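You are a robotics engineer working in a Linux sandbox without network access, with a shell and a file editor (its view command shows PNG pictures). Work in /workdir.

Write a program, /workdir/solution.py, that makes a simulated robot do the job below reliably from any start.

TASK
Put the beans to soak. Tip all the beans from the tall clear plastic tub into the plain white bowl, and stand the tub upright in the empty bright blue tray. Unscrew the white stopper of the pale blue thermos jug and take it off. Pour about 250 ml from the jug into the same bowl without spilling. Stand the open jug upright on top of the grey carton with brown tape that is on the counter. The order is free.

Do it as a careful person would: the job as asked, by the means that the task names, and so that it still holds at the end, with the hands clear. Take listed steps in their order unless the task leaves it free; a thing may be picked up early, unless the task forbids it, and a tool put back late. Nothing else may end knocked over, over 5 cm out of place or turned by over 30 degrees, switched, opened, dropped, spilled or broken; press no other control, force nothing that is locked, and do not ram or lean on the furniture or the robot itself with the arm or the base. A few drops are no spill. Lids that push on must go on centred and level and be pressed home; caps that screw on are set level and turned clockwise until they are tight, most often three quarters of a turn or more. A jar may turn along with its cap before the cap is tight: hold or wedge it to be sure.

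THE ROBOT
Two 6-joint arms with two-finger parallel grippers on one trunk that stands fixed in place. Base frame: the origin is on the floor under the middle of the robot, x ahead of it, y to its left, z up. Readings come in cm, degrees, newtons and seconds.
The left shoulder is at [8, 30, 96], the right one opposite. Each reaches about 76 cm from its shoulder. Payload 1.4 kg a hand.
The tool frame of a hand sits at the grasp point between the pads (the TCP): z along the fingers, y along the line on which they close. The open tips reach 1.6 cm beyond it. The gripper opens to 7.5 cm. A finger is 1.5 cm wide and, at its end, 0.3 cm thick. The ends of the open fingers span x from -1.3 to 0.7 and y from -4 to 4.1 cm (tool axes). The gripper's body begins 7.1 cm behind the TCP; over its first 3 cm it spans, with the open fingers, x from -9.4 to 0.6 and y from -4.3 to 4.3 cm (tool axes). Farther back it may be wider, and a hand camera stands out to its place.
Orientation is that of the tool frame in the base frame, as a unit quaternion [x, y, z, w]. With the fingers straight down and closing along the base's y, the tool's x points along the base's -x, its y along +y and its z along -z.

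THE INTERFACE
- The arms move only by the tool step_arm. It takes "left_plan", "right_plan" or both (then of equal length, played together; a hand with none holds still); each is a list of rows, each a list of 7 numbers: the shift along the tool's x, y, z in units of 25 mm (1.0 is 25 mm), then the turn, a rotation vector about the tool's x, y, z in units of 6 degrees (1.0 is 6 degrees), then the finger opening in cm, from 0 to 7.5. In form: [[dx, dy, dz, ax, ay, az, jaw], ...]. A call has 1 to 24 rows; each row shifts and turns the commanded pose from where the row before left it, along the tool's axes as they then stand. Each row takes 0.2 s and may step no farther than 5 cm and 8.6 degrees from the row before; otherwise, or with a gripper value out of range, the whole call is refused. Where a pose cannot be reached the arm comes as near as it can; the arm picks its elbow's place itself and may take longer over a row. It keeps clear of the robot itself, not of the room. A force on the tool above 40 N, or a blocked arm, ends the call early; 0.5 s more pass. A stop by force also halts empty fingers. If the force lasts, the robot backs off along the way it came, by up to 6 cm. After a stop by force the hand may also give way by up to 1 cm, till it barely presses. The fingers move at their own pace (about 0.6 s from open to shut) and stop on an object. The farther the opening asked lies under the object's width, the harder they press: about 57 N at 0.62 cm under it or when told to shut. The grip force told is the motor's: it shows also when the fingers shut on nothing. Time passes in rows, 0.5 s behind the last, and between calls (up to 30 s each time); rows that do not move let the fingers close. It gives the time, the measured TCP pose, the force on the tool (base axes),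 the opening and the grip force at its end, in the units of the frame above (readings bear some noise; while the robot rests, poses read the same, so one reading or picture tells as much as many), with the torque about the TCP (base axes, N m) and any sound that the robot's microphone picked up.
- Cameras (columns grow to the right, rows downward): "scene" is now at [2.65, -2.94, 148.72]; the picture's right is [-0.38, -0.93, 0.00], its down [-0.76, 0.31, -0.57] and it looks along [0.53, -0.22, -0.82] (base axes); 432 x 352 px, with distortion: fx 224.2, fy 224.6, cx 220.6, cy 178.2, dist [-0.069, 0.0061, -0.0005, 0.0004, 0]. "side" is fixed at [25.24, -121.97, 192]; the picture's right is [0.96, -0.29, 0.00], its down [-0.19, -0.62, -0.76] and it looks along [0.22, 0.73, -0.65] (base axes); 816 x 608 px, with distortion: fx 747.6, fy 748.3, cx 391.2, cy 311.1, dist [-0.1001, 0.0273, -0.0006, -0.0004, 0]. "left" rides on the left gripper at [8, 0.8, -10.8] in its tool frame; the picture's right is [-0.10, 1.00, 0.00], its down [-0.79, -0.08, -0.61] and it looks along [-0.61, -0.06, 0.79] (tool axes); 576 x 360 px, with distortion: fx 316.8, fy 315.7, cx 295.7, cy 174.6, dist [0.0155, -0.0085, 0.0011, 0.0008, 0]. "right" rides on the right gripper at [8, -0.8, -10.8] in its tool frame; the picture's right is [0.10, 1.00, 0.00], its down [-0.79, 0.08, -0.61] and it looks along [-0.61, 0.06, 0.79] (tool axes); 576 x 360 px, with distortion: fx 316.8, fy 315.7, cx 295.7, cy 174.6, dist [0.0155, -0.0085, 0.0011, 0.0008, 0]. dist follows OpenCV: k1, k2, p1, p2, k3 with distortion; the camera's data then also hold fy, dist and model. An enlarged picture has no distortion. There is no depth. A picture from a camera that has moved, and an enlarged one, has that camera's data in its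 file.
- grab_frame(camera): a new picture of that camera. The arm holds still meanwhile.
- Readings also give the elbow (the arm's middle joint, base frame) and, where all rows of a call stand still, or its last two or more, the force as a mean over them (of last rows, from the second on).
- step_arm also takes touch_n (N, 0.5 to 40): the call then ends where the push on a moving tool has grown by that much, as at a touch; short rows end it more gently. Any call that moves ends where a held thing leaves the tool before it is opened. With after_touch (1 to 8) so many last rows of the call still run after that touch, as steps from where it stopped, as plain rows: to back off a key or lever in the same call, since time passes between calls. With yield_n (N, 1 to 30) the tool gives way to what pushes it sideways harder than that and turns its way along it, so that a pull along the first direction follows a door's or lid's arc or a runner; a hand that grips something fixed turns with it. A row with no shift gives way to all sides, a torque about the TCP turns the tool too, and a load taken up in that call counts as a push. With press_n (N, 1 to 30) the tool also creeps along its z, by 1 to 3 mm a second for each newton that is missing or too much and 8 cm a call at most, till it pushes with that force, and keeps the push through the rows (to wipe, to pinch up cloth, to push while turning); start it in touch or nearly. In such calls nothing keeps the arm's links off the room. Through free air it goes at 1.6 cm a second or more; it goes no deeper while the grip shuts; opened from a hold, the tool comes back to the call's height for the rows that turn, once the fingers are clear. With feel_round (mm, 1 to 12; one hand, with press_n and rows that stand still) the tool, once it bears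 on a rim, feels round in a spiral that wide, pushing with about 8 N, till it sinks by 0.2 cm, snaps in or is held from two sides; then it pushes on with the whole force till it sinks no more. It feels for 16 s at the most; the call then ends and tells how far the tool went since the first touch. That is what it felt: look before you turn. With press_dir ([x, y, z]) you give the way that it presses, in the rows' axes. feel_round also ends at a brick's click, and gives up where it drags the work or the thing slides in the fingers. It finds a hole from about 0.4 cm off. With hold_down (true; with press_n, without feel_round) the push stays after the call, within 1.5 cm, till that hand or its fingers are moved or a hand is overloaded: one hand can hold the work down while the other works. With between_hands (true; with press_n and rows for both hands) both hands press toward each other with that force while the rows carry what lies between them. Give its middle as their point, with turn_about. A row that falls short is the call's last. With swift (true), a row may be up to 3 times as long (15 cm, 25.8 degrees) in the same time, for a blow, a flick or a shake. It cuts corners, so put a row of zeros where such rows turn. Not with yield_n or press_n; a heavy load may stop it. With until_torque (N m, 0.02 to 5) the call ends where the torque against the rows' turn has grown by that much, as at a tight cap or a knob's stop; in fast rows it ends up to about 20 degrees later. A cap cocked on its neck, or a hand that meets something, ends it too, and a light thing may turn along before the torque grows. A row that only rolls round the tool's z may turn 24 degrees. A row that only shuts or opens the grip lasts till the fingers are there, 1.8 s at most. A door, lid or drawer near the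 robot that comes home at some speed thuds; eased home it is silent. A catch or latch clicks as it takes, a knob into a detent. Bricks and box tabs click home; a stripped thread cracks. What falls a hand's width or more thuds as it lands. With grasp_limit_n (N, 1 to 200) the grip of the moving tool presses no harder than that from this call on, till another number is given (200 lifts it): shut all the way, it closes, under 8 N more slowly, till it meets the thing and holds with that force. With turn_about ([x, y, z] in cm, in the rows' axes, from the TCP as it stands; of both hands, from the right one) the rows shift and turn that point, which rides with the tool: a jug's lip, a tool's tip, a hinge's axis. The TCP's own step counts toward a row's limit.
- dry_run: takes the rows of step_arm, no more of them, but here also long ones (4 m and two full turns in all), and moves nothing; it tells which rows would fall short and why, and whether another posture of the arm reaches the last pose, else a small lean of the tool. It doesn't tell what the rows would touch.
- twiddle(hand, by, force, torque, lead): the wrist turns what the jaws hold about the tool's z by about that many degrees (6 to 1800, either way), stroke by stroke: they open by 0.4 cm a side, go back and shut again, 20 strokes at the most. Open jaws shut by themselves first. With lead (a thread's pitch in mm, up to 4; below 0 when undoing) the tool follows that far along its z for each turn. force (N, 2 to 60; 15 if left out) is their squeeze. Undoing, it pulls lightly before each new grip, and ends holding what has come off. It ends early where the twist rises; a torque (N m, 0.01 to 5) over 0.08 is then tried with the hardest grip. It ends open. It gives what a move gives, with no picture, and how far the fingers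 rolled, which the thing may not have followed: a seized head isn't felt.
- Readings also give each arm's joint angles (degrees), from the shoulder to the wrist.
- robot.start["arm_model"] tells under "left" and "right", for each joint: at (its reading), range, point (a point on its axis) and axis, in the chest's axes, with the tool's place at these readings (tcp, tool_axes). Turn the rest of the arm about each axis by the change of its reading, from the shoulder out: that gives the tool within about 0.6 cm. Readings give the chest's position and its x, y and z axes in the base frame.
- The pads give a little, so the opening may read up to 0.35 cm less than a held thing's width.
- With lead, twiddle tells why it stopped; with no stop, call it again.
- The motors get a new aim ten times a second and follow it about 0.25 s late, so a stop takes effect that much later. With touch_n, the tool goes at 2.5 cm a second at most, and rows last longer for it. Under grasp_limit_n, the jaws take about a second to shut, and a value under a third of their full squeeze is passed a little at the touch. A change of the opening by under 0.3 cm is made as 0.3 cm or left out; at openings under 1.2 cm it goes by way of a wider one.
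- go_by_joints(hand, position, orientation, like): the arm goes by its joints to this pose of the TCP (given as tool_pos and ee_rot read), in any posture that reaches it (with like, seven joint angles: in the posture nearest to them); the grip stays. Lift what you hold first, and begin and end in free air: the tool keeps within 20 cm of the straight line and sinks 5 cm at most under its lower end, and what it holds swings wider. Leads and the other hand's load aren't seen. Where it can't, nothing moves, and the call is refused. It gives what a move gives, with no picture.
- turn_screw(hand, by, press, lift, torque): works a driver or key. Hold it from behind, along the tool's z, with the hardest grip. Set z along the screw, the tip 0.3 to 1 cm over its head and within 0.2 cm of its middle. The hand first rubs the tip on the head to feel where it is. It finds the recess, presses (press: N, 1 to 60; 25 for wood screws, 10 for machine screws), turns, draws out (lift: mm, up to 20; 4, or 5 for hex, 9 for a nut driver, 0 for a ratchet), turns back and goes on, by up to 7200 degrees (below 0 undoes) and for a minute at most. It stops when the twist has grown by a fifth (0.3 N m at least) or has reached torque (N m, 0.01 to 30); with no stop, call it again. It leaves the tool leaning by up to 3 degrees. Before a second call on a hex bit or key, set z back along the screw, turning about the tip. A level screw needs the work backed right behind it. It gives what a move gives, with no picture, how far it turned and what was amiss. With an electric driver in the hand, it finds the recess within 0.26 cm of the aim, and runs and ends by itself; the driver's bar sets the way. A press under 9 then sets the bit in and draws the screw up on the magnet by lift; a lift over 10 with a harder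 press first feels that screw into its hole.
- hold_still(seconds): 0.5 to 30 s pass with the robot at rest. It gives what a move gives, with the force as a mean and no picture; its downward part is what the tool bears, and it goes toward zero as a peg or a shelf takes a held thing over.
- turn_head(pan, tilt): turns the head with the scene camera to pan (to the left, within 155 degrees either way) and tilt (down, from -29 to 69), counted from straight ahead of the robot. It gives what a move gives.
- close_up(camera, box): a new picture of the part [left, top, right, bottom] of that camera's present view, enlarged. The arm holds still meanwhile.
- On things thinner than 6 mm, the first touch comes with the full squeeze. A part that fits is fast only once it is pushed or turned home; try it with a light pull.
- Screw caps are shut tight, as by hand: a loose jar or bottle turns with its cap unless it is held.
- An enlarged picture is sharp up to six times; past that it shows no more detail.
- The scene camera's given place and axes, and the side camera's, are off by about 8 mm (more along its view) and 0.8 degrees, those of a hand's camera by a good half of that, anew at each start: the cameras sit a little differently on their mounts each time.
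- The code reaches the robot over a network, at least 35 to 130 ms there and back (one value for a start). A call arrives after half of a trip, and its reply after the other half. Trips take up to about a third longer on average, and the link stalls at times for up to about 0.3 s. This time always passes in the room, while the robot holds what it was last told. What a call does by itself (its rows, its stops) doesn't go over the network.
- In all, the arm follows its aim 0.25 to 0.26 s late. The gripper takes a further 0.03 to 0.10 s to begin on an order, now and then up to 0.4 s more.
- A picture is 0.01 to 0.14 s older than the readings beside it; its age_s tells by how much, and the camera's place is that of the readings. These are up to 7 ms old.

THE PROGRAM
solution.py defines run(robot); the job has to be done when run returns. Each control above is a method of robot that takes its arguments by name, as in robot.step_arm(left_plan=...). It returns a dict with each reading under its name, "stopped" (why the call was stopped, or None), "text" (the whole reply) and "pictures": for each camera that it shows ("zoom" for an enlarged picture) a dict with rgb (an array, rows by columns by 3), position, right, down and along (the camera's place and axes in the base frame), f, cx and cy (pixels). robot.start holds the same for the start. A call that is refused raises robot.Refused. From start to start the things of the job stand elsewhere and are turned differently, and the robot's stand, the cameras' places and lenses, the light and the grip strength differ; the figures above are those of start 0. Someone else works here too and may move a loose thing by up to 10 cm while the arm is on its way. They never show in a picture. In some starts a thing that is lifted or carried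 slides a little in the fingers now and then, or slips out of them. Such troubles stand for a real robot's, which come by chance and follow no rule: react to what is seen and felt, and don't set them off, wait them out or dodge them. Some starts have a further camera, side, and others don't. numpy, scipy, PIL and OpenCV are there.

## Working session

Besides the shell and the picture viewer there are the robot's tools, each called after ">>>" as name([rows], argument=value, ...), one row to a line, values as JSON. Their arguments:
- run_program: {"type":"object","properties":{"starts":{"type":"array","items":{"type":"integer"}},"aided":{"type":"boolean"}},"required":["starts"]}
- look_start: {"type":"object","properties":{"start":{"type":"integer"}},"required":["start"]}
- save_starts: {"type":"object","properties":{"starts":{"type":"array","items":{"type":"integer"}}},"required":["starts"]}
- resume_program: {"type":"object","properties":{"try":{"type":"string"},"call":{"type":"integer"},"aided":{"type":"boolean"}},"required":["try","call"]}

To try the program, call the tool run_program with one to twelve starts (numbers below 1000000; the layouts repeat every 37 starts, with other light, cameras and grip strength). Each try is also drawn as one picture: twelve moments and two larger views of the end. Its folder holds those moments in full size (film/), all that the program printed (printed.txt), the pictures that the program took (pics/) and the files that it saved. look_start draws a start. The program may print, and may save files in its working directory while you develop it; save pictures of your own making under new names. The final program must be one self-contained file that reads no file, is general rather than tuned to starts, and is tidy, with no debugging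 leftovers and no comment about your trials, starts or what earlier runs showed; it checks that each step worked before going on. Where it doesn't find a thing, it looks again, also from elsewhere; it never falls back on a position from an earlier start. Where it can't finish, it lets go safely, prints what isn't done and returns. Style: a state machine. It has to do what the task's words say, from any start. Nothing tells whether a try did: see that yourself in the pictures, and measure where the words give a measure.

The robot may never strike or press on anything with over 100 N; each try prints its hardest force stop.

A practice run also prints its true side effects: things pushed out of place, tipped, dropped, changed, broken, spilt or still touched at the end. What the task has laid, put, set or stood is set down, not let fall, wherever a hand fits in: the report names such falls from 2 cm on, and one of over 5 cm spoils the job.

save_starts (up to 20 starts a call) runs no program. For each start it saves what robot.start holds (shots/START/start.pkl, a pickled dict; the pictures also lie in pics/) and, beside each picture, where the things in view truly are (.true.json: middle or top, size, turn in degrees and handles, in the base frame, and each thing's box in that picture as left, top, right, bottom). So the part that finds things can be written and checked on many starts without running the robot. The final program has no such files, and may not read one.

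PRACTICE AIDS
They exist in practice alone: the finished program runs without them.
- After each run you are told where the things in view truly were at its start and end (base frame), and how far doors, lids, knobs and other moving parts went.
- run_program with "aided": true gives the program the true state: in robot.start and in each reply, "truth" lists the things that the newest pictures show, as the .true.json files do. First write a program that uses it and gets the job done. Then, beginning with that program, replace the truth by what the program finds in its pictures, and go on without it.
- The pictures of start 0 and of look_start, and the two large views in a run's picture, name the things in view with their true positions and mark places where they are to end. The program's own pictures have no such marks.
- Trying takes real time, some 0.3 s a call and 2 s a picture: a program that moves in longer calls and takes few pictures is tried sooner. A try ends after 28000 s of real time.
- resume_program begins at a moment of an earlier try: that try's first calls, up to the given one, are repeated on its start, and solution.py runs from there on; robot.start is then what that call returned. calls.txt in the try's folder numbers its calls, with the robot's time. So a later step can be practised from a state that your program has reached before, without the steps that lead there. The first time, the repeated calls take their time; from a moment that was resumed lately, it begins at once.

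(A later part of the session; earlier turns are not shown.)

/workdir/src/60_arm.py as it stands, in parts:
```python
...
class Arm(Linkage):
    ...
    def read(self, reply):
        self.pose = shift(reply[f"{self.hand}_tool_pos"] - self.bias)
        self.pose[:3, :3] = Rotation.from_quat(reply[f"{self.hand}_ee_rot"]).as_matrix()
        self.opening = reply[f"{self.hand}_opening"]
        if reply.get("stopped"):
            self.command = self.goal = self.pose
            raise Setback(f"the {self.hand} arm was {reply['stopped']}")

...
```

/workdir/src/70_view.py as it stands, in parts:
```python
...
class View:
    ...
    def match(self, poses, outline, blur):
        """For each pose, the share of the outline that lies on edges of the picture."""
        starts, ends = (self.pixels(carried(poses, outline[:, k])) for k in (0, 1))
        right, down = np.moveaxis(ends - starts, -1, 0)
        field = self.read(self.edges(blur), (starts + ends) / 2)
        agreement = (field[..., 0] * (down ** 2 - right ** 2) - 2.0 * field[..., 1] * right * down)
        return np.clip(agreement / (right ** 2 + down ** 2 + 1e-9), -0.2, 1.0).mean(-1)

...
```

```bash
cd /workdir; cat src/95_truth.py src/96_aided.py src/97_exp.py; echo ------; cat old/exp_head.txt; echo -----; cat t_track.py; echo ------; cat t_neck.py; echo -----; cat vis.py; echo ----; cat fake.py; echo ----; cat lg.py
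```

```text
def things_from(T):
    out = {}
    foot = lambda t: np.array([*t.get('centre', t.get('top'))[:2], COUNTER])
    for name, key in (('bean tub', 'tub'), ('noodle bowl', 'bowl'), ('spare straw carton', 'carton'), ('blue tray', 'tray')):
        if name in T: out[key] = Thing(foot(T[name]), T[name].get('yaw', 0.0))
    if 'thermos jug' in T:
        j = T['thermos jug']; out['jug'] = Thing(foot(j) - 3.0 * heading(j['yaw']), wrap(j['yaw'] + 180.0))
        out['jug'].at[2] = j['centre'][2] - 12.1
    return out


import pickle, traceback, time, os, re
np.set_printoptions(precision=1, suppress=True, linewidth=220)
LOG = open('log.txt', 'w', buffering=1)
def say(*a): print(*a, file=LOG)
JOB = []; LAST = {'T': {}}; SEEN = {}; KINDS = set()
def tr(r): return {t['name']: t for t in r.get('truth') or []}
TRUE = {'jug': 'thermos jug', 'tub': 'bean tub', 'bowl': 'noodle bowl', 'tray': 'blue tray', 'carton': 'spare straw carton'}
def brief(*names):
    return ' '.join(f"{n.split()[-1]} {t.get('centre', t.get('top'))} y{t.get('yaw', 0):.0f} t{t.get('tilt', 0)}" for n, t in LAST['T'].items() if n in names)
def keep(tag, **extra):
    keep.n = getattr(keep, 'n', 0) + 1
    os.makedirs('data', exist_ok=True)
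    r = LAST['pic']; cam, pic = next(iter(r['pictures'].items())); pic = dict(pic); rgb = pic.pop('rgb')
    pic['png'] = cv2.imencode('.png', rgb)[1].tobytes()
    job = JOB[0]
    pickle.dump(dict(tag=tag, pic=pic, truth=r.get('truth'), mount=job.eyes.mounts[LAST['cam']], t=LAST.get('t'), clutter=job.eyes.clutter,
                     arms={a.hand: dict(pose=a.pose, bias=a.bias, opening=a.opening, load=a.load.pose, weight=a.load.weight) for a in job.arms},
                     things={n: (t.at, t.yaw) for n, t in job.things.items()}, **extra), open(f'data/{keep.n:03d}_{tag}.pkl', 'wb'))
    return keep.n
class Spy:
    def __init__(self, robot): self.robot = robot; self.start = robot.start; self.Refused = robot.Refused; self.n = 0
    def __getattr__(self, name):
        f = getattr(self.robot, name)
        def call(**kw):
            r = f(**kw); self.n += 1; LAST['n'] = self.n
            if 't' in r: LAST['t'] = r['t']
            if name in ('grab_frame', 'close_up'): LAST.update(pic=r, cam=kw['camera'])
            if r.get('truth'): LAST['T'] = tr(r)
            busy = {a.load.name for a in JOB[0].arms} | {a.hold.thing for a in JOB[0].arms if a.hold and a.jaw == 0}
            for n, t in tr(r).items():
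                at = np.array(t.get('centre', t.get('top')), float); key = {v: k for k, v in TRUE.items()}.get(n, n)
                if key in busy or 'stopper' in n: SEEN.pop(n, None); continue
                if n in SEEN and length(SEEN[n] - at) > 0.5 and 'centre' in t and 'size' in t: say('     MOVED', self.n, n, SEEN[n], '->', at, 't', t.get('tilt')); SEEN[n] = at
                SEEN.setdefault(n, at)
            if name in ('step_arm', 'go_by_joints', 'hold_still'):
                for l in r.get('text', '').split('\n'):
                    if l.strip() and not re.match(r'(t|left_|right_|chest|head pan|truth|camera|picture|scene|side|left|right)\S*( \S+){0,2}:', l):
                        k = re.sub(r'[-\d.]+', '', l)[:40]
                        if k not in KINDS or re.search('short|clear|sound|thud|stop|left the|slip|slid', l): say('     NOTE', self.n, name, l[:260])
                        KINDS.add(k)
                notes = [(k, r[k]) for k in r if 'reach' in k or 'sound' in k or 'heard' in k or 'clear' in k or 'micro' in k]
                if notes: say('     NOTE', self.n, name, notes)
            return r
        return call
DEPTH = [0]
def logged(name):
    f = getattr(Arm, name)
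    def g(self, *a, **k):
        DEPTH[0] += 1
        try: return f(self, *a, **k)
        finally:
            DEPTH[0] -= 1
            if not DEPTH[0]:
                say(f" [{LAST.get('n')} {LAST.get('t', 0):.0f}] {self.hand[0]} {name} at {origin(self.pose)} err {origin(self.pose) - origin(self.goal)} {np.round(rotvec(self.pose @ inverse(self.goal)))} W {self.load.weight:.1f} op {self.opening}")
    setattr(Arm, name, g)
for _n in ('hop', 'follow', 'glide', 'travel', 'settle', 'relax', 'set_jaw', 'lift', 'weigh', 'land', 'unfold'): logged(_n)
_fit = View.fit
def fit(self, model, pose, *a, **k):
    out = _fit(self, model, pose, *a, **k); LAST['fit'] = out; p, m = out
    name = {jug_outline: 'jug', open_jug_outline: 'jug', held_jug_outline: 'jug', tub_outline: 'tub', bowl_outline: 'bowl', tray_outline: 'tray', carton_outline: 'carton'}.get(model)
    if name and LAST.get('cam') == 'scene' and not LAST.get('quiet'):
        th = things_from(LAST['T']).get(name); n = keep('zoom_' + name, guess=pose, seen=p, match=m, model=model.__name__)
        say(f'   #{n} inspect {name} m{m:.2f} {origin(p)} y{bearing(p[:3, 0]):.0f} t{tilt_of(p):.1f} guess {origin(p) - origin(pose)} t{tilt_of(pose):.1f} true', f'{th.at} y{th.yaw:.0f} t{LAST["T"][TRUE[name]].get("tilt")}' if th else '')
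    return out
View.fit = fit
_standing = Eyes.standing
def standing(self, look, pose, floor=COUNTER):
    out = _standing(self, look, pose, floor); say('   standing', look.outline.__name__[:-8], out.at, round(out.yaw)); return out
Eyes.standing = standing
_sight = Eyes.sight
def sight(self, arm, pose, reach):
    part = arm.hold; name = {top_outline: 'knob', handle_outline: 'handle', tub_outline: 'tub'}[part.outline]
    out = _sight(self, arm, pose, reach)
    p, m = LAST['fit']; n = keep(f'{arm.hand}_{name}', guess=pose, seen=p, match=m)
    R = spin(Z, -yaw_of(arm.pose))[:3, :3]
    say(f'   #{n} sight {name} m{m:.2f} off {R @ (placed(p, part.middle) - placed(pose, part.middle))} rot {np.round(R @ rotvec(p @ inverse(pose)))} bias {arm.bias}', brief(TRUE[part.thing], 'thermos stopper'))
    return out
Eyes.sight = sight
_glance = Eyes.glance
def glance(self):
    _glance(self); keep('wide')
Eyes.glance = glance
def told(name):
    f = getattr(Eyes, name)
    def g(self, x):
        LAST['quiet'] = True; out = None
        try:
            out = f(self, x); return out
        finally:
            LAST['quiet'] = False; h = JOB[0].holder
            say(f'   #{keep(name, seen=LAST["fit"][0])} {name} {out if not isinstance(out, float) else round(out)} m{LAST["fit"][1]:.2f} tilt {tilt_of(h.goal @ h.load.pose):.1f}/{tilt_of(h.held):.1f}', brief('thermos jug') if name == 'water_in' else '')
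    setattr(Eyes, name, g)
for _n in ('is_open', 'water_in', 'beans_in_bowl', 'beans_in_tub'): told(_n)
_rise = Job.stopper_rise
def stopper_rise(self, anchor):
    out = _rise(self, anchor); say(f'   rise {out:.1f} holder {origin(self.holder.pose)} q {np.round(self.turner.solve(self.turner.pose))}', brief('thermos jug', 'thermos stopper')); return out
Job.stopper_rise = stopper_rise
_after = Job.after_setback
def after_setback(self, state):
    say('!! SETBACK', state.__name__, traceback.format_exc().strip().split('\n')[-1].split('Setback:')[-1]); return _after(self, state)
Job.after_setback = after_setback
def state_logged(name):
    f = getattr(Job, name)
    def g(self):
        say('==', name, LAST.get('n'), 't%.0f' % LAST.get('t', 0), 'real %.0f' % (time.time() - T0)); return f(self)
    g.__name__ = name; setattr(Job, name, g)
for _n in 'unfold survey review let_go turn_jug hold_jug unscrew stow_stopper lift_jug pour_water place_jug take_tub tip_beans check_beans place_tub'.split(): state_logged(_n)
T0 = time.time()
def run(robot):
    job = Job(Spy(robot)); JOB.append(job)
    try: job.run(); say('== end', LAST.get('n'), 't%.0f' % LAST.get('t', 0), job.done)
    except Exception:
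        say(traceback.format_exc()); print(traceback.format_exc()[-300:])
def run(robot):
    job = Job(Spy(robot)); JOB.append(job)
    jug = things_from(tr(robot.start))['jug']
    job.eyes.face(jug.at + 15 * Z)
    job.eyes.close_up(jug.at + 13 * Z, 19.0); keep('zoom_all')
    job.eyes.close_up(jug.at + 23.5 * Z, 7.0); keep('zoom_neck')
------
ST={'bias': [-0.6836184542208983, -0.036036446692662594, -0.344332572083502], 'load': [[-0.03934565779176401, -0.23895641638297893, -0.9702328330263501, 9.58435897022261], [-0.9976287297328252, 0.06426793615988394, 0.024628235694385242, -11.643196265893756], [0.05646978682979513, 0.9689011628908042, -0.2409184503607891, 1.6099309864347475], [0.0, 0.0, 0.0, 1.0]], 'weight': 14.38442561894681, 'things': {'bowl': ([43.49618373920509, -7.687081731144099, 85.0], 169.37758780956332), 'tray': ([80.70695783831928, -8.509923115665464, 85.0], 8.697476065286276), 'carton': ([72.16186611907044, 37.72989619500015, 85.0], 56.545106684327244), 'tub': ([37.592363931578824, -28.934618204092608, 85.0], 137.85421485620904), 'stopper': ([38.92260828736548, -49.24194303464079, 85.0], -40.18354799942638)}, 'clutter': [[49.38285702334897, -71.69922969357975, 85.0, 107.0, 3.5, 5.5, 0.0, -0.9948376736367679], [54.85678746608675, -71.57607334964362, 85.0, 107.0, 3.5, 5.5, 0.0, -0.9424777960769379], [60.44137598864169, -71.07098930431462, 85.0, 107.0, 3.5, 5.5, 0.0, -0.8901179185171081], [66.78043822250703, -70.91546409610315, 85.0, 107.0, 3.5, 5.5, 0.0, -0.8377580409572782], [73.2545781307114, -70.28423896892805, 85.0, 107.0, 3.5, 5.5, 0.0, -0.7853981633974483], [81.31725151266043, -70.50140512431227, 85.0, 107.0, 3.5, 5.5, 0.0, -0.7330382858376184], [89.58424769523738, -70.05744464785508, 85.0, 107.0, 3.5, 5.5, 0.0, -0.6806784082777885], [93.9628203764257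, -65.99329435932277, 85.0, 107.0, 3.5, 5.5, 0.0, -0.6283185307179586], [72.99222771947225, -45.32323979153558, 85.0, 107.0, 3.5, 5.5, 0.0, -0.5759586531581288], [73.5579831223806, -40.573560850273296, 85.0, 107.0, 3.5, 5.5, 0.0, -0.5235987755982988], [76.49744151969118, -37.25477232865568, 85.0, 107.0, 3.5, 5.5, 0.0, -0.47123889803846897], [81.10880936932031, -34.55291215479212, 85.0, 107.0, 3.5, 5.5, 0.0, -0.4188790204786391], [66.73457989914006, 79.69532721833774, 85.0, 107.0, 3.5, 5.5, 0.0, 0.8901179185171081], [67.20027776422869, 89.41830853097093, 85.0, 107.0, 3.5, 5.5, 0.0, 0.9424777960769379], [61.364915793679565, 91.00286048783249, 85.0, 107.0, 3.5, 5.5, 0.0, 0.9948376736367679]], 'mount': [[0.9999588933361107, 0.006502835691791277, 0.006321642981561768, -2.220446049250313e-16], [-0.00641325452385512, 0.9998792163117217, -0.014140709580242453, -1.4210854715202004e-14], [-0.00641218713764807, 0.01409753661416203, 0.9998802769358529, -1.007833341540632], [0.0, 0.0, 0.0, 1.0]], 'eye': [np.float64(3.14), np.float64(0.47), np.float64(148.6)]}
def run(robot):
    spy = Spy(robot)
    robot.start['pictures'] = robot.grab_frame(camera='scene')['pictures']
    r = robot.hold_still(seconds=0.5)
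    for k in r:
        if k != 'pictures': robot.start[k] = r[k]
    job = Job(spy); JOB.append(job)
    arm = job.holder = job.arms[0]; job.turner = job.arms[1]
    arm.correct(-np.array(ST['bias'])); arm.jaw = 0.0; arm.hold = BY_HANDLE
    arm.goal = arm.pose @ np.eye(4); arm.goal[2, 3] += 0.4
    arm.load = Load('jug', np.array(ST['load']), JUG_POINTS, ST['weight'], JUG_CENTRE)
    job.things = {n: Thing(np.array(t[0]), t[1]) for n, t in ST['things'].items()}
    job.eyes.clutter = ST['clutter']; job.eyes.mounts['scene'] = np.array(ST['mount']); job.eyes.glance()
-----
exec(open('/workdir/vis.py').read())
import sys
BAR = vector(-HANDLE_REACH, 0.0, HANDLE_GRIP)
def about(point, turn): return shift(point) @ turn @ shift(np.negative(point))
def slipped(arm):
    nominal = inverse(handle_grasp(arm, np.eye(4)))
    nod, swing, slide = grid(np.arange(-75.0, 76.0, 12.5), np.arange(-90.0, 91.0, 18.0), [-3.0, 0.0, 3.0])
    return about(placed(nominal, BAR), spin(Y, nod)) @ nominal @ about(BAR, spin(Z, swing)) @ shift(scaled(slide, Z))
def cover(view, poses):
    blue = cv2.resize(likeness(view, 'pale blue'), None, fx=0.25, fy=0.25, interpolation=cv2.INTER_AREA)
    blue = np.minimum(blue, 0.4) - 0.15
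    px = (view.pixels(carried(poses, skin(JUG_PROFILE, 8.0))) / 4).astype(np.int32)
    return np.array([blue[cv2.fillConvexPoly(np.zeros(blue.shape, np.uint8), cv2.convexHull(p), 1) > 0].sum() for p in px])
def track(view, arm, tool):
    poses = tool @ slipped(arm); scores = cover(view, poses); fits = []
    ends = carried(poses, np.array([[0, 0, 0.], [0, 0, 24.]]))
    for _ in range(5):
        k = np.argmax(scores); fits.append(view.fit(held_jug_outline, poses[k], (3., 3., 3., 12., 12., 8.), HELD_JUG.middle))
        scores[length(ends - ends[k]).max(-1) < 5.0] = -1e9
    return fits
if __name__ == '__main__':
    fs = sorted(glob.glob('/workdir/runs/021_start14/data/*zoom_hop*'))[::2] + ff('020_start14', 131, 169, 245, 283, 359) + ff('020_start0', 131, 160)
    for f in sorted(glob.glob('/workdir/runs/020_start1/data/*zoom_jug*')):
        d = rd(f)
        if d['model'] == 'held_jug_outline' and tilt_of(d['guess']) > 40: fs.append(f)
    ims = []
    for f in fs:
        d, v = vw(f); h = max(d['arms'], key=lambda h: d['arms'][h]['weight']); a = d['arms'][h]; arm = Linkage(h)
        t0 = time.time(); p0, m0 = v.fit(held_jug_outline, d['guess'], (3., 3., 3., 9., 9., 4.), HELD_JUG.middle); t1 = time.time()
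        fits = track(v, arm, a['pose']); p, m = max(fits, key=lambda x: x[1])
        T = {t['name']: t for t in d['truth']}.get('thermos jug', {})
        L = inverse(a['pose']) @ p; N = inverse(handle_grasp(arm, np.eye(4)))
        print(f[-32:-8], 'm0 %.2f' % m0, np.round([x[1] for x in fits], 2), 'tilt %.0f' % tilt_of(p), T.get('tilt'), 'rot', np.round(rotvec(L @ inverse(N))), 'bar', placed(L, BAR), 'cpu %.1f %.1f' % (t1 - t0, time.time() - t1))
        ims.append(label(draw(v, [(p, open_jug_outline, (0, 0, 255))]), f[-30:-8] + ' %.2f' % m))
    mont(ims, '/tmp/m.png', 4)
------
exec(open('/workdir/vis.py').read())
def rim(radius, tip):
    ways = np.arange(0.0, 361.0, 5.0)
    return scaled(radius + tip * np.cos(np.radians(np.clip(wrap(ways) * 2.0, -90, 90))) ** 2, heading(ways))
def mouth_outline(eye):
    parts = [strokes(rim(r, 0.72) + JUG_LIP[2] * Z, 0.25) for r in (2.75, 3.15)] + [hoop(1.8, 26.35, 0.4)]
    return unhidden(np.concatenate(parts), KNOB_SHAPE, eye)
ims=[]
for f in sorted(glob.glob('/workdir/runs/025_*/data/*zoom_neck*')):
    d,v=vw(f); T={t['name']:t for t in d['truth']}; j=things_from(T)['jug']; out=[]
    for dy in (-18,0,18):
        p,m=v.fit(mouth_outline,j.pose@spin(Z,dy),(1.8,1.8,1.8,2,2,22),24.2*Z); out.append((round(float(wrap(bearing(p[:3,0])-j.yaw))),round(m,2)))
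    print(f[14:26],out)
    g=vector(*grid(np.linspace(4.5,-4.5,360),np.linspace(4.5,-4.5,360),[24.2])).reshape(360,360,3)
    im=np.clip(v.read(v.rgb,v.pixels(carried(p,g))),0,255).astype(np.uint8)[:,:,::-1].copy()
    for r in (2.75,3.15):
        for q in rim(r,.72): cv2.circle(im,(int((4.5-q[1])*40),int((4.5-q[0])*40)),1,(0,0,255),-1)
    ims.append(label(im,f[14:26]))
mont(ims,'/tmp/m.png',4)
-----
import glob,pickle,cv2,numpy as np,time
np.set_printoptions(precision=2,suppress=True,linewidth=200)
src=''.join(open(f).read() for n in (10,20,30,40,50,70,72,74,95) for f in glob.glob(f'/workdir/src/{n}_*.py'))
exec(compile(src,'all','exec'))
from dd import rd
from mont import mont
from layouts import lay
def draw(view,items,s=1,dots=False):
    im=cv2.resize(np.clip(view.rgb,0,255).astype(np.uint8)[:,:,::-1],None,fx=s,fy=s,interpolation=cv2.INTER_CUBIC).copy()
    for pose,model,col in items:
        o=model(carried(inverse(pose),view.eye[None])[0]) if callable(model) else model
        a,b=[(view.pixels(carried(pose,o[:,k]))+.5)*s-.5 for k in (0,1)]
        for p,q in zip(a,b):
            p,q=p+(q-p)*.25,p+(q-p)*.75
            if abs(p).max()<5000: cv2.line(im,tuple(np.round(p*16).astype(int)),tuple(np.round(q*16).astype(int)),col,1,cv2.LINE_AA,4)
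    return im
def label(im,t):
    cv2.putText(im,t,(3,14),0,.45,(0,0,0),3); cv2.putText(im,t,(3,14),0,.45,(0,255,255),1); return im
def vw(f):
    d=rd(f); v=View(d['pic'],d['mount']); h=d['tag'].split('_')[0]
    if h in d['arms']: v.eye-=d['arms'][h]['bias']
    return d,v
def ff(run,*ns): return [glob.glob(f'/workdir/runs/{run}/data/{n:03d}_*')[0] for n in ns]
def world(run,n=None):
    """things and eyes as charted in the survey of that run"""
    fs=sorted(glob.glob(f'/workdir/runs/{run}/data/*wide*'))
    for f in fs:
        d,v=vw(f)
        if d['things']: break
    e=Eyes.__new__(Eyes); e.wide=v; e.face=lambda p:None
    th={n:Thing(*t) for n,t in d['things'].items()}; e.chart(th); return th,e
def room(th,e,*skip): return [s for n,t in th.items() if n not in skip for s in solids_of(n,t)]+e.clutter
----
"""kinematic stand-in robot for catching plain bugs"""
import sys,os,numpy as np,pickle
from layouts import lay
os.makedirs('/tmp/fk/'+sys.argv[1],exist_ok=True); os.chdir('/tmp/fk/'+sys.argv[1])
exec(open('/workdir/solution.py').read())
class Robot:
    class Refused(Exception): pass
    def __init__(s,i):
        s.start,s.T=lay(i); s.t=0; s.p={}
        for h in('left','right'):
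            T=shift(s.start[h+'_tool_pos']); T[:3,:3]=Rotation.from_quat(s.start[h+'_ee_rot']).as_matrix(); s.p[h]=T
        s.j={'left':7.5,'right':7.5}
    def rep(s):
        r=dict(t=s.t,stopped=None,truth=list(s.T.values()))
        for h,T in s.p.items():
            a=JOB[0].arms[h=='right']; T=a.goal
            r.update({h+'_tool_pos':(origin(T)+a.bias).tolist(),h+'_ee_rot':Rotation.from_matrix(T[:3,:3]).as_quat().tolist(),h+'_opening':s.j[h],h+'_wrist_force':[0,0,0]})
        return r
    def step_arm(s,left_plan=None,right_plan=None,**k):
        h='left' if left_plan else 'right'; rows=left_plan or right_plan; assert len(rows)<=24
        for r in rows:
            assert np.linalg.norm(r[:3])<=2 and np.linalg.norm(r[3:6])<=8.6/6; s.t+=.2; s.j[h]=r[6]
        s.t+=.6; return s.rep()
    def go_by_joints(s,hand,position,orientation,like):
        s.t+=.9; s.pend=hand; r=s.rep(); f=sys._getframe(2); T=f.f_locals['goal']; a=f.f_locals['self']
        r.update({hand+'_tool_pos':(origin(T)+a.bias).tolist(),hand+'_ee_rot':Rotation.from_matrix(T[:3,:3]).as_quat().tolist()}); return r
    def turn_head(s,pan,tilt): return s.rep()
    def hold_still(s,seconds): s.t+=seconds; return s.rep()
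    def grab_frame(s,camera): return dict(pictures={camera:s.start['pictures'][camera]},truth=list(s.T.values()))
    def close_up(s,camera,box): return dict(pictures={'zoom':s.start['pictures'][camera]},truth=list(s.T.values()))
r=Robot(int(sys.argv[1])); TH=things_from(r.T)
def ffit(self,model,pose,*a,**k):
    LAST['fit']=(pose,.9); return pose,.9
View.fit=ffit
NAME=lambda look:look.outline.__name__[:-8].split('_')[-1]
Eyes.search=lambda self,look,places:(JOB[0].things.get(NAME(look)) or TH[NAME(look)]).pose
Eyes.scan=lambda self,look,places:(None,0.)
Arm.gripping=property(lambda s:s.hold is not None)
def face(self,p): self.glance()
_chart=Eyes.chart
def chart(self,things):
    _chart(self,things); k=r.T.get('kettle switch'); k=np.array(k.get('centre',k.get('top'))) if k else np.array([61.6,-60,0])
    self.clutter=[solid((k[0]+11,k[1]+1.9),85,107,10.), solid((60,k[1]-35),85,107,1.,(30,5))]
Eyes.chart=chart; Eyes.bare=lambda self,at,r:np.ones(len(at),bool)
Eyes.is_open=lambda self,j:'stopper' in JOB[0].things
W=[0]
def wi(self,b): W[0]=max(W[0],(tilt_of(JOB[0].holder.held)-89)*30); return W[0]
Eyes.water_in=wi; Eyes.beans_in_tub=lambda s,t:False; Eyes.beans_in_bowl=lambda s,t:True
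Job.stopper_rise=lambda s,a:3. if s.unscrewed>560 else 0.
Job.pinch_knob=lambda s,a:a.set_jaw(0.)
keep=lambda *a,**k:0
t0=time.time(); run(r); print(sys.argv[1],JOB[0].holder.hand,'sim %.0f calls %d cpu %.0f'%(r.t,LAST['n'],time.time()-t0),dict(JOB[0].visits)['turn_jug'])
----
import sys,re,glob
# lg.py run [state..] [-g pattern] : compact log of these states
a=sys.argv[1:]; pat=None
if '-g' in a: k=a.index('-g'); pat=a[k+1]; a=a[:k]+a[k+2:]
for run in sorted(glob.glob(f'/workdir/runs/{a[0]}')):
  want=a[1:]; on=not want; print('#####',run[14:])
  for l in open(f'{run}/log.txt'):
    if l.startswith('=='): on=(not want) or l.split()[1] in want
    if on and (not l.startswith('  File') and not l.startswith('    ') and not l.startswith('Traceback') or 'NOTE' in l) and (not pat or re.search(pat,l)):
        l=re.sub(r'(?<!m)(?<![\d])(\d+\.\d)\d+',r'\1',l); l=re.sub(r'\s+',' ',l).replace('[ ','[').replace(' ]',']'); l=re.sub(r'(\d)\.(?=[ \]])',r'\1',l); l=re.sub(r'-0(?=[ \]])','0',l)
        if l.strip(): print(l.strip()[:220])
```

View /tmp/m.png

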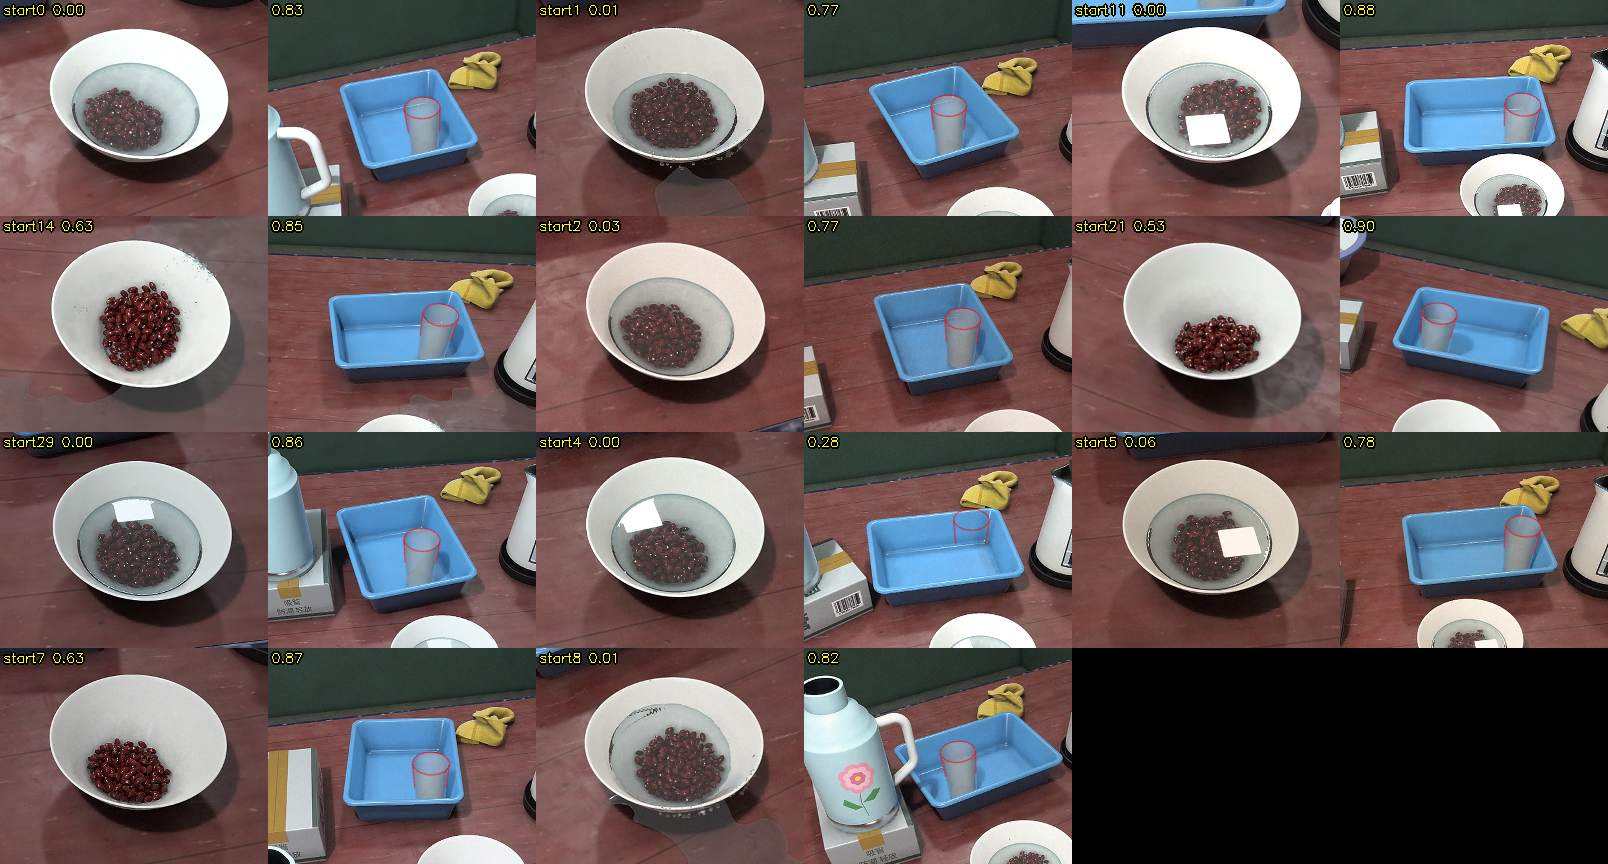

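```bash
cd /workdir; cat /tmp/a.py; cat dd.py mont.py; ls runs; df -h /workdir | tail -1
```

```text
exec(open('/workdir/vis.py').read())
def top_of_tub(eye):
    return np.concatenate([flanks([(radius_at(TUB_PROFILE,5.0),5.0),TUB_PROFILE[-1]], eye, 0.4), hoop(*TUB_PROFILE[-1], 0.5)])
ims=[]
for run in sorted(glob.glob('/workdir/runs/020_*')):
    fb=sorted(glob.glob(run+'/data/*beans_in_bowl*'))
    if not fb: continue
    d,v=vw(fb[-1]); foot=origin(d['seen'])
    pts=foot+np.vstack([ring(r,2.5,round(8*r)) for r in np.arange(0.3,3.6,0.3)])
    b=v.read(likeness(v,'beans'),v.pixels(pts)); share=(b>0.2).mean(); allshare=(likeness(v,'beans')>0.2).mean()
    im1=label(draw(v,[],0.62),'%s %.2f'%(run[18:],share))
    n=int(fb[-1].split('/')[-1][:3])
    f=[f for f in sorted(glob.glob(run+'/data/*zoom_tray*')) if int(f.split('/')[-1][:3])>n]
    if not f: ims+=[im1,im1*0]; continue
    d,v=vw(f[0]); at=d['things']['tub'][0]; T={t['name']:t for t in d['truth']}
    p,m=v.fit(top_of_tub,shift(at),(3.5,3.5,2,3,3,0),8*Z); p2,m2=v.fit(tub_outline,shift(at),(3.5,3.5,2,3,3,0),8*Z)
    bad=[round(v.fit(top_of_tub,shift(at+o),(3.5,3.5,2,3,3,0),8*Z)[1],2) for o in (9*Y,-9*Y,9*X)]
    print(run[18:],'beans %.2f'%share,'m %.2f %.2f'%(m,m2),origin(p)-at,T.get('bean tub',{}).get('centre'),bad)
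    ims+=[im1,label(draw(v,[(p,top_of_tub,(0,0,255))],0.62),'%.2f'%m)]
mont(ims,'/tmp/m.png',6)
import pickle,glob,cv2,numpy as np
def rd(f):
    d=pickle.load(open(f,'rb')); d['pic']['rgb']=cv2.imdecode(np.frombuffer(d['pic'].pop('png'),np.uint8),1); d['T']={t['name']:t for t in d['truth'] or []}; d['f']=f; return d
def bgr(f): return rd(f)['pic']['rgb'][:,:,::-1].copy()
import sys,cv2,numpy as np
def mont(files,out,cols=3,scale=1.0,label=True):
    ims=[]
    for f in files:
        im=cv2.imread(f) if isinstance(f,str) else f
        if scale!=1: im=cv2.resize(im,None,fx=scale,fy=scale,interpolation=cv2.INTER_CUBIC if scale>1 else cv2.INTER_AREA)
        if label and isinstance(f,str): cv2.putText(im,f[-28:],(3,12),0,0.4,(0,255,255),1)
        ims.append(im)
    h=max(i.shape[0] for i in ims); w=max(i.shape[1] for i in ims)
    rows=(len(ims)+cols-1)//cols
    M=np.zeros((rows*h,cols*w,3),np.uint8)
    for k,i in enumerate(ims): M[k//cols*h:k//cols*h+i.shape[0],k%cols*w:k%cols*w+i.shape[1]]=i
    cv2.imwrite(out,M)
if __name__=='__main__':
    mont(sys.argv[4:],sys.argv[1],int(sys.argv[2]),float(sys.argv[3]))
003_start0
004_start0
005_start0
006_start0
007_start1
007_start4
007_start5
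007_start6
007_start7
007_start9
008_start0
009_start0
010_start0
011_start0
011_start1
011_start14
011_start21
012_start2
013_start0
014_start0
015_start0
016_start0
016_start1
016_start14
017_start1
017_start2
017_start4
018_start1
018_start2
018_start4
019_start1
019_start4
019_start5
020_start0
020_start1
020_start11
020_start14
020_start2
020_start21
020_start29
020_start3
020_start4
020_start5
020_start7
020_start8
021_start14
022_start14
023_start14
024_start14
025_start16
025_start2
025_start29
025_start36
025_start39
025_start53
025_start66
025_start7
/dev/vda        252G  4.2G   77G   6% /
```

```bash
cd /workdir; for r in runs/01[6-9]_* runs/020_*; do grep -H -E "^==|MOVED" $r/log.txt | awk -F'log.txt:' '{ if ($2 ~ /^==/) s=$2; else print substr($1,6), substr(s,4,14), $2 }' | sed 's/  */ /g' | cut -c1-150 | head -8; done
```

```text
020_start0/ hold_jug 203 t MOVED 210 blue tray [ 86.9 -23.8 85.3] -> [ 86.9 -23.8 88.7] t 0
020_start0/ stow_stopper 3 MOVED 349 large preserved egg [49.7 81.2 92.5] -> [49.3 75.8 92.5] t 0
020_start0/ stow_stopper 3 MOVED 350 large preserved egg [49.3 75.8 92.5] -> [49.7 81.2 92.5] t 0
020_start0/ take_tub 521 t MOVED 538 bean tub [ 39.2 -58.2 90.5] -> [ 39.5 -58.6 90.6] t 1
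020_start0/ place_tub 565 MOVED 588 bean tub [ 81.1 -26. 90.8] -> [ 80.2 -25.9 90.8] t 0
020_start0/ place_tub 565 MOVED 588 blue tray [ 86.9 -23.8 88.7] -> [ 85.9 -23.7 88.7] t 0
020_start1/ pour_water 189 MOVED 217 blue tray [ 87.9 -25.4 85.3] -> [ 87.9 -25.4 88.7] t 0
020_start1/ take_tub 333 t MOVED 348 bean tub [ 50.7 -47.7 90.5] -> [ 51.5 -48.2 90.5] t 0
020_start1/ take_tub 333 t MOVED 348 large preserved egg [49.7 81.2 92.5] -> [49.3 75.8 92.5] t 0
020_start1/ take_tub 333 t MOVED 360 large preserved egg [49.3 75.8 92.5] -> [49.7 81.2 92.5] t 0
020_start1/ review 409 t39 MOVED 429 small preserved egg [53.7 71.7 87.2] -> [48.5 76.8 87.2] t 0
020_start11/ stow_stopper 1 MOVED 194 blue tray [79. -9. 85.3] -> [79. -9. 88.7] t 0
020_start11/ place_tub 414 MOVED 436 bean tub [ 75.3 -18.2 90.8] -> [ 74.5 -18.3 90.8] t 0
020_start11/ place_tub 414 MOVED 437 blue tray [79. -9. 88.7] -> [78.6 -9.4 88.7] t 0
020_start14/ take_tub 970 t MOVED 984 bean tub [ 37. -28.8 90.5] -> [ 37.8 -27.6 90.5] t 0
020_start2/ unfold None t0 MOVED 2 large preserved egg [49.3 75.8 92.5] -> [49.7 81.2 92.5] t 0
020_start2/ hold_jug 26 t2 MOVED 37 blue tray [ 81.1 -26. 85.3] -> [ 81.1 -26. 88.7] t 0
020_start2/ place_jug 250 MOVED 296 large preserved egg [49.7 81.2 92.5] -> [49.3 75.8 92.5] t 0
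020_start2/ place_jug 250 MOVED 297 large preserved egg [49.3 75.8 92.5] -> [49.7 81.2 92.5] t 0
020_start2/ tip_beans 345 MOVED 347 large preserved egg [49.7 81.2 92.5] -> [49.3 75.8 92.5] t 0
020_start2/ check_beans 35 MOVED 360 large preserved egg [49.3 75.8 92.5] -> [49.7 81.2 92.5] t 0
020_start2/ place_tub 362 MOVED 377 large preserved egg [49.7 81.2 92.5] -> [49.3 75.8 92.5] t 0
020_start2/ place_tub 362 MOVED 388 large preserved egg [49.3 75.8 92.5] -> [49.7 81.2 92.5] t 0
020_start21/ tip_beans 218 MOVED 220 blue tray [84.1 17.5 85.3] -> [84.1 17.5 88.7] t 0
020_start29/ hold_jug 27 t2 MOVED 38 thermos jug [42.4 21.4 97.1] -> [42.5 20.8 97.1] t 0
020_start29/ hold_jug 27 t2 MOVED 42 thermos jug [42.5 20.8 97.1] -> [42.5 19.5 97.1] t 0
020_start29/ hold_jug 27 t2 MOVED 44 blue tray [ 79.7 -11.4 85.3] -> [ 79.7 -11.4 88.7] t 0
020_start29/ hold_jug 27 t2 MOVED 44 thermos jug [42.5 19.5 97.1] -> [42.3 17.7 97.1] t 0
020_start29/ hold_jug 123 t MOVED 134 thermos jug [41.9 17.1 97.1] -> [42.2 16.6 97.1] t 0
020_start29/ hold_jug 123 t MOVED 139 thermos jug [42.2 16.6 97.1] -> [42.1 15.2 97.1] t 0
020_start29/ hold_jug 123 t MOVED 141 thermos jug [42.1 15.2 97.1] -> [41.7 14.4 97.1] t 0
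020_start29/ take_tub 439 t MOVED 449 bean tub [ 39.4 -42.5 90.5] -> [ 39.7 -43. 90.5] t 0
020_start3/ unfold None t0 MOVED 2 large preserved egg [48.8 75.4 92.5] -> [49.3 80.8 92.5] t 0
020_start3/ hold_jug 174 t MOVED 190 thermos jug [40.7 9.1 97.1] -> [40.9 8.6 97.1] t 0
020_start3/ hold_jug 174 t MOVED 193 thermos jug [40.9 8.6 97.1] -> [40.7 7.6 97.1] t 0
020_start3/ let_go 329 t31 MOVED 334 large preserved egg [49.3 80.8 92.5] -> [48.8 75.4 92.5] t 0
020_start3/ let_go 329 t31 MOVED 335 large preserved egg [48.8 75.4 92.5] -> [49.3 80.8 92.5] t 0
020_start3/ pour_water 393 MOVED 407 blue tray [ 86. -20.9 85.3] -> [ 86. -20.9 88.7] t 0
020_start3/ take_tub 534 t MOVED 548 bean tub [ 43.8 -58.6 90.5] -> [ 44.7 -59.7 90.5] t 0
020_start3/ take_tub 534 t MOVED 550 bean tub [ 44.7 -59.7 90.5] -> [ 45.4 -60.3 90.5] t 1
020_start4/ pour_water 200 MOVED 211 blue tray [ 79. -19. 85.3] -> [ 79. -19. 88.7] t 0
020_start4/ take_tub 337 t MOVED 351 bean tub [ 35.2 -48.1 90.5] -> [ 35.2 -49.3 90.5] t 0
020_start4/ place_tub 382 MOVED 406 bean tub [ 77. -26. 91.1] -> [ 74.7 -26.1 91.1] t 6
020_start4/ place_tub 382 MOVED 407 bean tub [ 74.7 -26.1 91.1] -> [ 71.1 -26. 93.3] t 5
020_start4/ place_tub 382 MOVED 408 bean tub [ 71.1 -26. 93.3] -> [ 14.6 -62.6 109.9] t 4
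020_start5/ pour_water 316 MOVED 332 blue tray [ 79. -19. 85.3] -> [ 79. -19. 88.7] t 0
020_start5/ take_tub 449 t MOVED 461 bean tub [ 37.6 -44.5 90.5] -> [ 38.5 -46.1 90.5] t 0
020_start5/ take_tub 449 t MOVED 463 bean tub [ 38.5 -46.1 90.5] -> [ 38.8 -46.6 90.6] t 1
020_start7/ tip_beans 412 MOVED 415 blue tray [ 87.2 -15.1 85.3] -> [ 87.2 -15.1 88.7] t 0
020_start8/ unfold None t0 MOVED 2 small preserved egg [53.7 66.6 87.2] -> [48.3 76.7 87.2] t 0
020_start8/ hold_jug 101 t MOVED 111 blue tray [ 79. -39. 85.3] -> [ 79. -39. 88.7] t 0
020_start8/ hold_jug 101 t MOVED 113 thermos jug [39.7 -5.2 97.1] -> [40.7 -4.9 97.1] t 0
020_start8/ hold_jug 101 t MOVED 115 thermos jug [40.7 -4.9 97.1] -> [41.3 -4.7 97.1] t 0
020_start8/ stow_stopper 2 MOVED 235 small preserved egg [48.3 76.7 87.2] -> [53.7 66.6 87.2] t 0
020_start8/ stow_stopper 2 MOVED 246 large preserved egg [55. 65.3 92.5] -> [48.8 60.4 92.5] t 0
020_start8/ stow_stopper 2 MOVED 246 small preserved egg [53.7 66.6 87.2] -> [48.3 76.7 87.2] t 0
020_start8/ stow_stopper 2 MOVED 247 large preserved egg [48.8 60.4 92.5] -> [55. 65.3 92.5] t 0
```

```bash
cd /workdir; python lg.py '020_start8' place_tub | head -60; python lg.py '020_start4' take_tub place_tub | head -70
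```

```text
##### 020_start8
== place_tub 454 t422 real 2398
#178 inspect tray m0.82 [80.4 -40.3 85.2] y0 t1.3 guess [0 0.1 0.2] t0.0 true [79 -39 85] y0 tNone
#180 inspect tray m0.83 [80.3 -40.3 85.3] y0 t1.3 guess [0 0.2 0.3] t0.0 true [79 -39 85] y0 tNone
#181 inspect tray m0.54 [70.6 -41 84.4] y1 t3.1 guess [-0.7 -0.6 -0.6] t0.0 true [79 -39 85] y0 tNone
#182 inspect tray m0.41 [93.3 -41.5 85.6] y80 t3.3 guess [-0.5 0.5 0.6] t0.0 true [79 -39 85] y0 tNone
[461 432] r travel at [76.3 -34.8 103.2] err [-0.1 0.2 0.6] [0 -1 0] W 0.3 op 7.0
[462 433] r settle at [76.4 -35 102.7] err [0 0 0.1] [0 0 0] W 0.3 op 7.0
#183 sight tub m0.62 off [0.2 -0.1 0.3] rot [0 1 -1] bias [-2 0.3 0.8] tub [75.0, -33.9, 100.3] y-113 t12 stopper [38.6, 34.3, 87.3] y162 t0
#184 inspect tray m0.34 [81 -40.5 84.9] y0 t1.7 guess [0.7 0 -0.1] t0.0 true [79 -39 85] y0 t0
#186 inspect tray m0.46 [82.5 -32.1 85.7] y78 t1.2 guess [-2.3 -2.2 0.7] t0.0 true [79 -39 85] y0 t0
#187 inspect tray m0.35 [80.2 -35.9 85.2] y-5 t2.4 guess [-0.2 4.5 0.2] t0.0 true [79 -39 85] y0 t0
#188 inspect tray m0.24 [71.5 -35.8 85.5] y149 t0.3 guess [-1.3 1.7 0.5] t0.0 true [79 -39 85] y0 t0
standing tray [83.4 -32.6 85] 78
!! SETBACK place_tub the tray has been moved
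== place_tub 468 t433 real 2433
#189 inspect tray m0.45 [82.9 -32.3 85.5] y78 t0.8 guess [-0.5 0.3 0.5] t0.0 true [79 -39 85] y0 t0
#191 inspect tray m0.39 [80 -20.9 85.8] y-8 t2.2 guess [-0.4 -0.3 0.8] t0.0 true [79 -39 85] y0 t0
#192 inspect tray m0.44 [85 -32.2 84] y82 t1.7 guess [0.1 0.4 -1] t0.0 true [79 -39 85] y0 t0
#193 inspect tray m0.35 [80.9 -35.5 84.8] y-2 t2.1 guess [0.5 4.6 -0.2] t0.0 true [79 -39 85] y0 t0
[474 441] r travel at [75.7 -34.1 102] err [-0.3 -0.4 -0.3] [0 1 0] W 0.3 op 7.0
[475 441] r settle at [75.9 -33.8 102.3] err [0 0 0.1] [0 0 0] W 0.3 op 7.0
#194 sight tub m0.60 off [0 0 0] rot [0 0 0] bias [-2 0.3 0.8] tub [74.5, -33.0, 99.9] y-111 t13 stopper [38.6, 34.3, 87.3] y162 t0
#195 inspect tray m0.47 [83.6 -32.5 85.2] y79 t1.4 guess [0.2 0.1 0.2] t0.0 true [79 -39 85] y0 t0
#197 inspect tray m0.42 [77.8 -21.9 88.5] y-6 t2.4 guess [-2.6 -1.2 3.5] t0.0 true [79 -39 85] y0 t0
#198 inspect tray m0.41 [80.9 -40.5 84.9] y0 t1.6 guess [0.5 -0.4 -0.1] t0.0 true [79 -39 85] y0 t0
#199 inspect tray m0.45 [83.7 -32.6 85.2] y79 t1.7 guess [0.3 -1.5 0.2] t0.0 true [79 -39 85] y0 t0
[482 445] r glide at [77.3 -33.9 96.8] err [0.2 -0.1 0.4] [0 -1 0] W 0.3 op 7.0
[486 449] r land at [78.4 -33.9 93.3] err [0 0 0] [0 0 0] W 0.0 op 7.0
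[487 450] r relax at [78.4 -34 93.3] err [0 0 0] [0 0 0] W 0.0 op 7.0
[488 451] r set_jaw at [78.4 -34 93.3] err [0 -0.1 0] [0 0 0] W 0.0 op 7.4
[489 452] r glide at [75.8 -33.8 93] err [-0.1 -0.1 -0.8] [0 1 0] W 0.0 op 7.4
[490 454] r glide at [72.9 -33.6 95.8] err [0.5 -0.2 -0.5] [0 0 0] W 0.0 op 7.4
[491 459] r travel at [15.1 -62.1 112.2] err [0.1 -0.1 0.2] [0 0 0] W 0.0 op 7.4
[492 460] r hop at [14.9 -61.9 112.3] err [-0.1 0.1 0.3] [0 0 0] W 0.0 op 7.4
#200 beans_in_bowl True m0.92 tilt 120.0/119.5
##### 020_start4
== take_tub 337 t313 real 2130
#125 inspect tub m0.96 [35.4 -49.5 85] y125 t0.6 guess [-0.1 -0.1 0] t0.0 true [35.2 -48.1 85] y-16 t0
#126 inspect tub m0.69 [37.9 -52.6 81.4] y124 t1.1 guess [-2.1 4.3 -3.6] t0.0 true [35.2 -48.1 85] y-16 t0
standing tub [35.4 -49.5 85] 125
[341 327] r travel at [32.7 -40.8 93.8] err [0.2 0.2 0.3] [1 0 0] W 0.0 op 7.5
#127 inspect tub m0.20 [35.6 -49.5 85] y124 t1.2 guess [0.2 0 0] t0.0 true [35.2 -48.1 85] y-16 t0
#129 inspect tub m0.20 [44.6 -58.9 85.2] y123 t1.7 guess [0.2 1.1 0.2] t0.0 true [35.2 -48.1 85] y-16 t0
#130 inspect tub m0.23 [44.8 -40.3 84.6] y139 t1.3 guess [0.3 0.3 -0.4] t0.0 true [35.2 -48.1 85] y-16 t0
#131 inspect tub m0.26 [44.2 -50.6 85.3] y131 t1.1 guess [1.3 -1.1 0.3] t0.0 true [35.2 -48.1 85] y-16 t0
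[347 329] r settle at [32.6 -41 93.4] err [0.1 0 -0.1] [0 0 0] W 0.0 op 7.5
#132 sight tub m0.48 off [-0.5 0 0] rot [-3 1 1] bias [0 0 0] tub [35.2, -48.1, 90.5] y-16 t0 stopper [46.4, -62.1, 87.3] y174 t0
[349 331] r glide at [33.7 -45 92.1] err [-0.2 -0.2 0.1] [0 0 0] W 0.0 op 7.5
[349 331] r settle at [33.7 -45 92.1] err [-0.2 -0.2 0.1] [0 0 0] W 0.0 op 7.5
#133 sight tub m0.56 off [-0.5 0.3 0] rot [-3 1 -2] bias [-0.2 0.4 0] tub [35.2, -48.1, 90.5] y-16 t0 stopper [46.4, -62.1, 87.3] y174 t0
[351 333] r glide at [35 -49.5 91.7] err [-0.4 0 -0.3] [0 0 0] W 0.0 op 7.5
[352 334] r settle at [35.4 -49.6 91.9] err [0 -0.1 -0.1] [0 0 0] W 0.0 op 7.5
#134 sight tub m0.54 off [0.7 -0.3 -0.1] rot [-2 0 0] bias [-0.1 0.9 0] tub [35.2, -49.3, 90.5] y-31 t0 stopper [46.4, -62.1, 87.3] y174 t0
[354 335] r hop at [35.5 -49.5 92.2] err [0.1 0 0.2] [0 0 0] W 0.0 op 7.5
[354 335] r settle at [35.5 -49.5 92.2] err [0.1 0 0.2] [0 0 0] W 0.0 op 7.5
#135 sight tub m0.57 off [0.1 -0.1 0] rot [-2 0 -2] bias [-0.1 0.2 -0.2] tub [35.3, -49.4, 90.5] y-34 t0 stopper [46.4, -62.1, 87.3] y174 t0
[356 337] r set_jaw at [35.6 -49.4 92.2] err [0.1 0 0.2] [0 0 0] W 0.0 op 7.2
[357 338] r relax at [35.6 -49.4 92.2] err [0 0 0] [0 0 0] W 0.0 op 7.2
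[362 342] r lift at [35.5 -49.3 96.7] err [-0.1 0.1 -0.5] [0 0 0] W 1.5 op 7.2
== place_tub 382 t385 real 2403
#145 inspect tray m0.91 [79.7 -20.6 85.1] y0 t1.1 guess [-0.1 0 0.1] t0.0 true [79 -19 85] y0 tNone
#147 inspect tray m0.90 [79.7 -20.6 85.1] y0 t1.0 guess [-0.1 0 0.1] t0.0 true [79 -19 85] y0 tNone
#148 inspect tray m0.47 [67.9 -20.6 85.3] y1 t1.8 guess [-1.4 -0.1 0.3] t0.0 true [79 -19 85] y0 tNone
#149 inspect tray m0.75 [84 -22.1 82.5] y-1 t1.5 guess [-4.8 -1.5 -2.5] t0.0 true [79 -19 85] y0 tNone
[389 394] r travel at [74.4 -25.8 103.4] err [-0.4 0.2 0.8] [0 0 0] W 0.3 op 7.2
[390 395] r settle at [74.7 -25.9 102.8] err [-0.1 0 0.2] [0 0 0] W 0.3 op 7.2
#150 sight tub m0.63 off [0.2 -0.1 0.5] rot [0 0 2] bias [-0.1 0 -0.2] tub [75.2, -25.7, 101.5] y39 t20
#151 inspect tray m0.69 [79.7 -20.6 85.1] y-1 t1.3 guess [-0.1 0 0.1] t0.0 true [79 -19 85] y0 t0
#153 inspect tray m0.72 [82.1 -20.7 83.4] y0 t2.3 guess [2.3 -0.1 -1.6] t0.0 true [79 -19 85] y0 t0
#154 inspect tray m0.52 [79.7 -14.7 85.1] y0 t1.1 guess [-0.1 -3.2 0.1] t0.0 true [79 -19 85] y0 t0
#155 inspect tray m0.48 [72.1 -19.2 81.6] y177 t0.4 guess [2.8 1.4 -3.4] t0.0 true [79 -19 85] y0 t0
[397 399] r glide at [75.9 -26 97.1] err [0.2 -0.2 0.7] [0 -1 0] W 0.3 op 7.2
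[403 405] r land at [76.9 -25.9 92.8] err [0 0 0] [0 0 0] W 0.0 op 7.2
[404 406] r relax at [76.9 -26 92.8] err [0 0 0] [0 0 0] W 0.0 op 7.2
[405 407] r set_jaw at [76.9 -26 92.8] err [0 0 0] [0 0 0] W 0.0 op 7.2
[406 409] r glide at [74.6 -26 92.8] err [0.2 -0.1 -0.5] [0 0 0] W 0.0 op 7.2
[407 410] r glide at [71 -25.9 95] err [0.1 -0.2 -0.8] [0 1 0] W 0.0 op 7.2
[408 416] r travel at [15.1 -62.2 112] err [0.1 -0.2 0] [0 0 0] W 0.0 op 7.2
[409 416] r hop at [15 -62.1 111.8] err [0 -0.1 -0.2] [0 0 0] W 0.0 op 7.2
#156 beans_in_bowl True m0.91 tilt 120.0/119.7
```

```bash
cd /workdir; cat > moved.py <<'E'
import sys,re,glob,numpy as np
lim=float(sys.argv[2]) if len(sys.argv)>2 else 2.0
for run in sorted(glob.glob(f'/workdir/runs/{sys.argv[1]}')):
    try: L=open(run+'/log.txt').read().split('\n')
    except: continue
    s=''; prev=''
    for l in L:
        if l.startswith('=='): s=l.split()[1]
        m=re.match(r'\s+MOVED (\d+) (.*?) \[(.*?)\] -> \[(.*?)\]',l)
        if m and 'egg' not in m[2]:
            a,b=[np.array(m[k].split(),float) for k in (3,4)]
            if np.linalg.norm((a-b)[:2])>lim: print(run[14:],s,m[1],m[2],a,b)
E
python moved.py '020_*' 1.8; grep -il "moved\|someone" runs/0*/*.txt | head -20; ls runs/020_start7
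```

```text
020_start29 hold_jug 44 thermos jug [42.5 19.5 97.1] [42.3 17.7 97.1]
020_start4 place_tub 406 bean tub [ 77.  -26.   91.1] [ 74.7 -26.1  91.1]
020_start4 place_tub 407 bean tub [ 74.7 -26.1  91.1] [ 71.1 -26.   93.3]
020_start4 place_tub 408 bean tub [ 71.1 -26.   93.3] [ 14.6 -62.6 109.9]
020_start5 take_tub 461 bean tub [ 37.6 -44.5  90.5] [ 38.5 -46.1  90.5]
runs/020_start0/log.txt
runs/020_start1/log.txt
runs/020_start11/log.txt
runs/020_start14/log.txt
runs/020_start2/log.txt
runs/020_start21/log.txt
runs/020_start29/log.txt
runs/020_start29/printed.txt
runs/020_start3/log.txt
runs/020_start4/log.txt
runs/020_start5/log.txt
runs/020_start7/log.txt
runs/020_start8/log.txt
runs/020_start8/printed.txt
runs/021_start14/log.txt
runs/023_start14/log.txt
runs/024_start14/log.txt
calls.txt
data
film
film.png
log.txt
pics
printed.txt
solution.py
```

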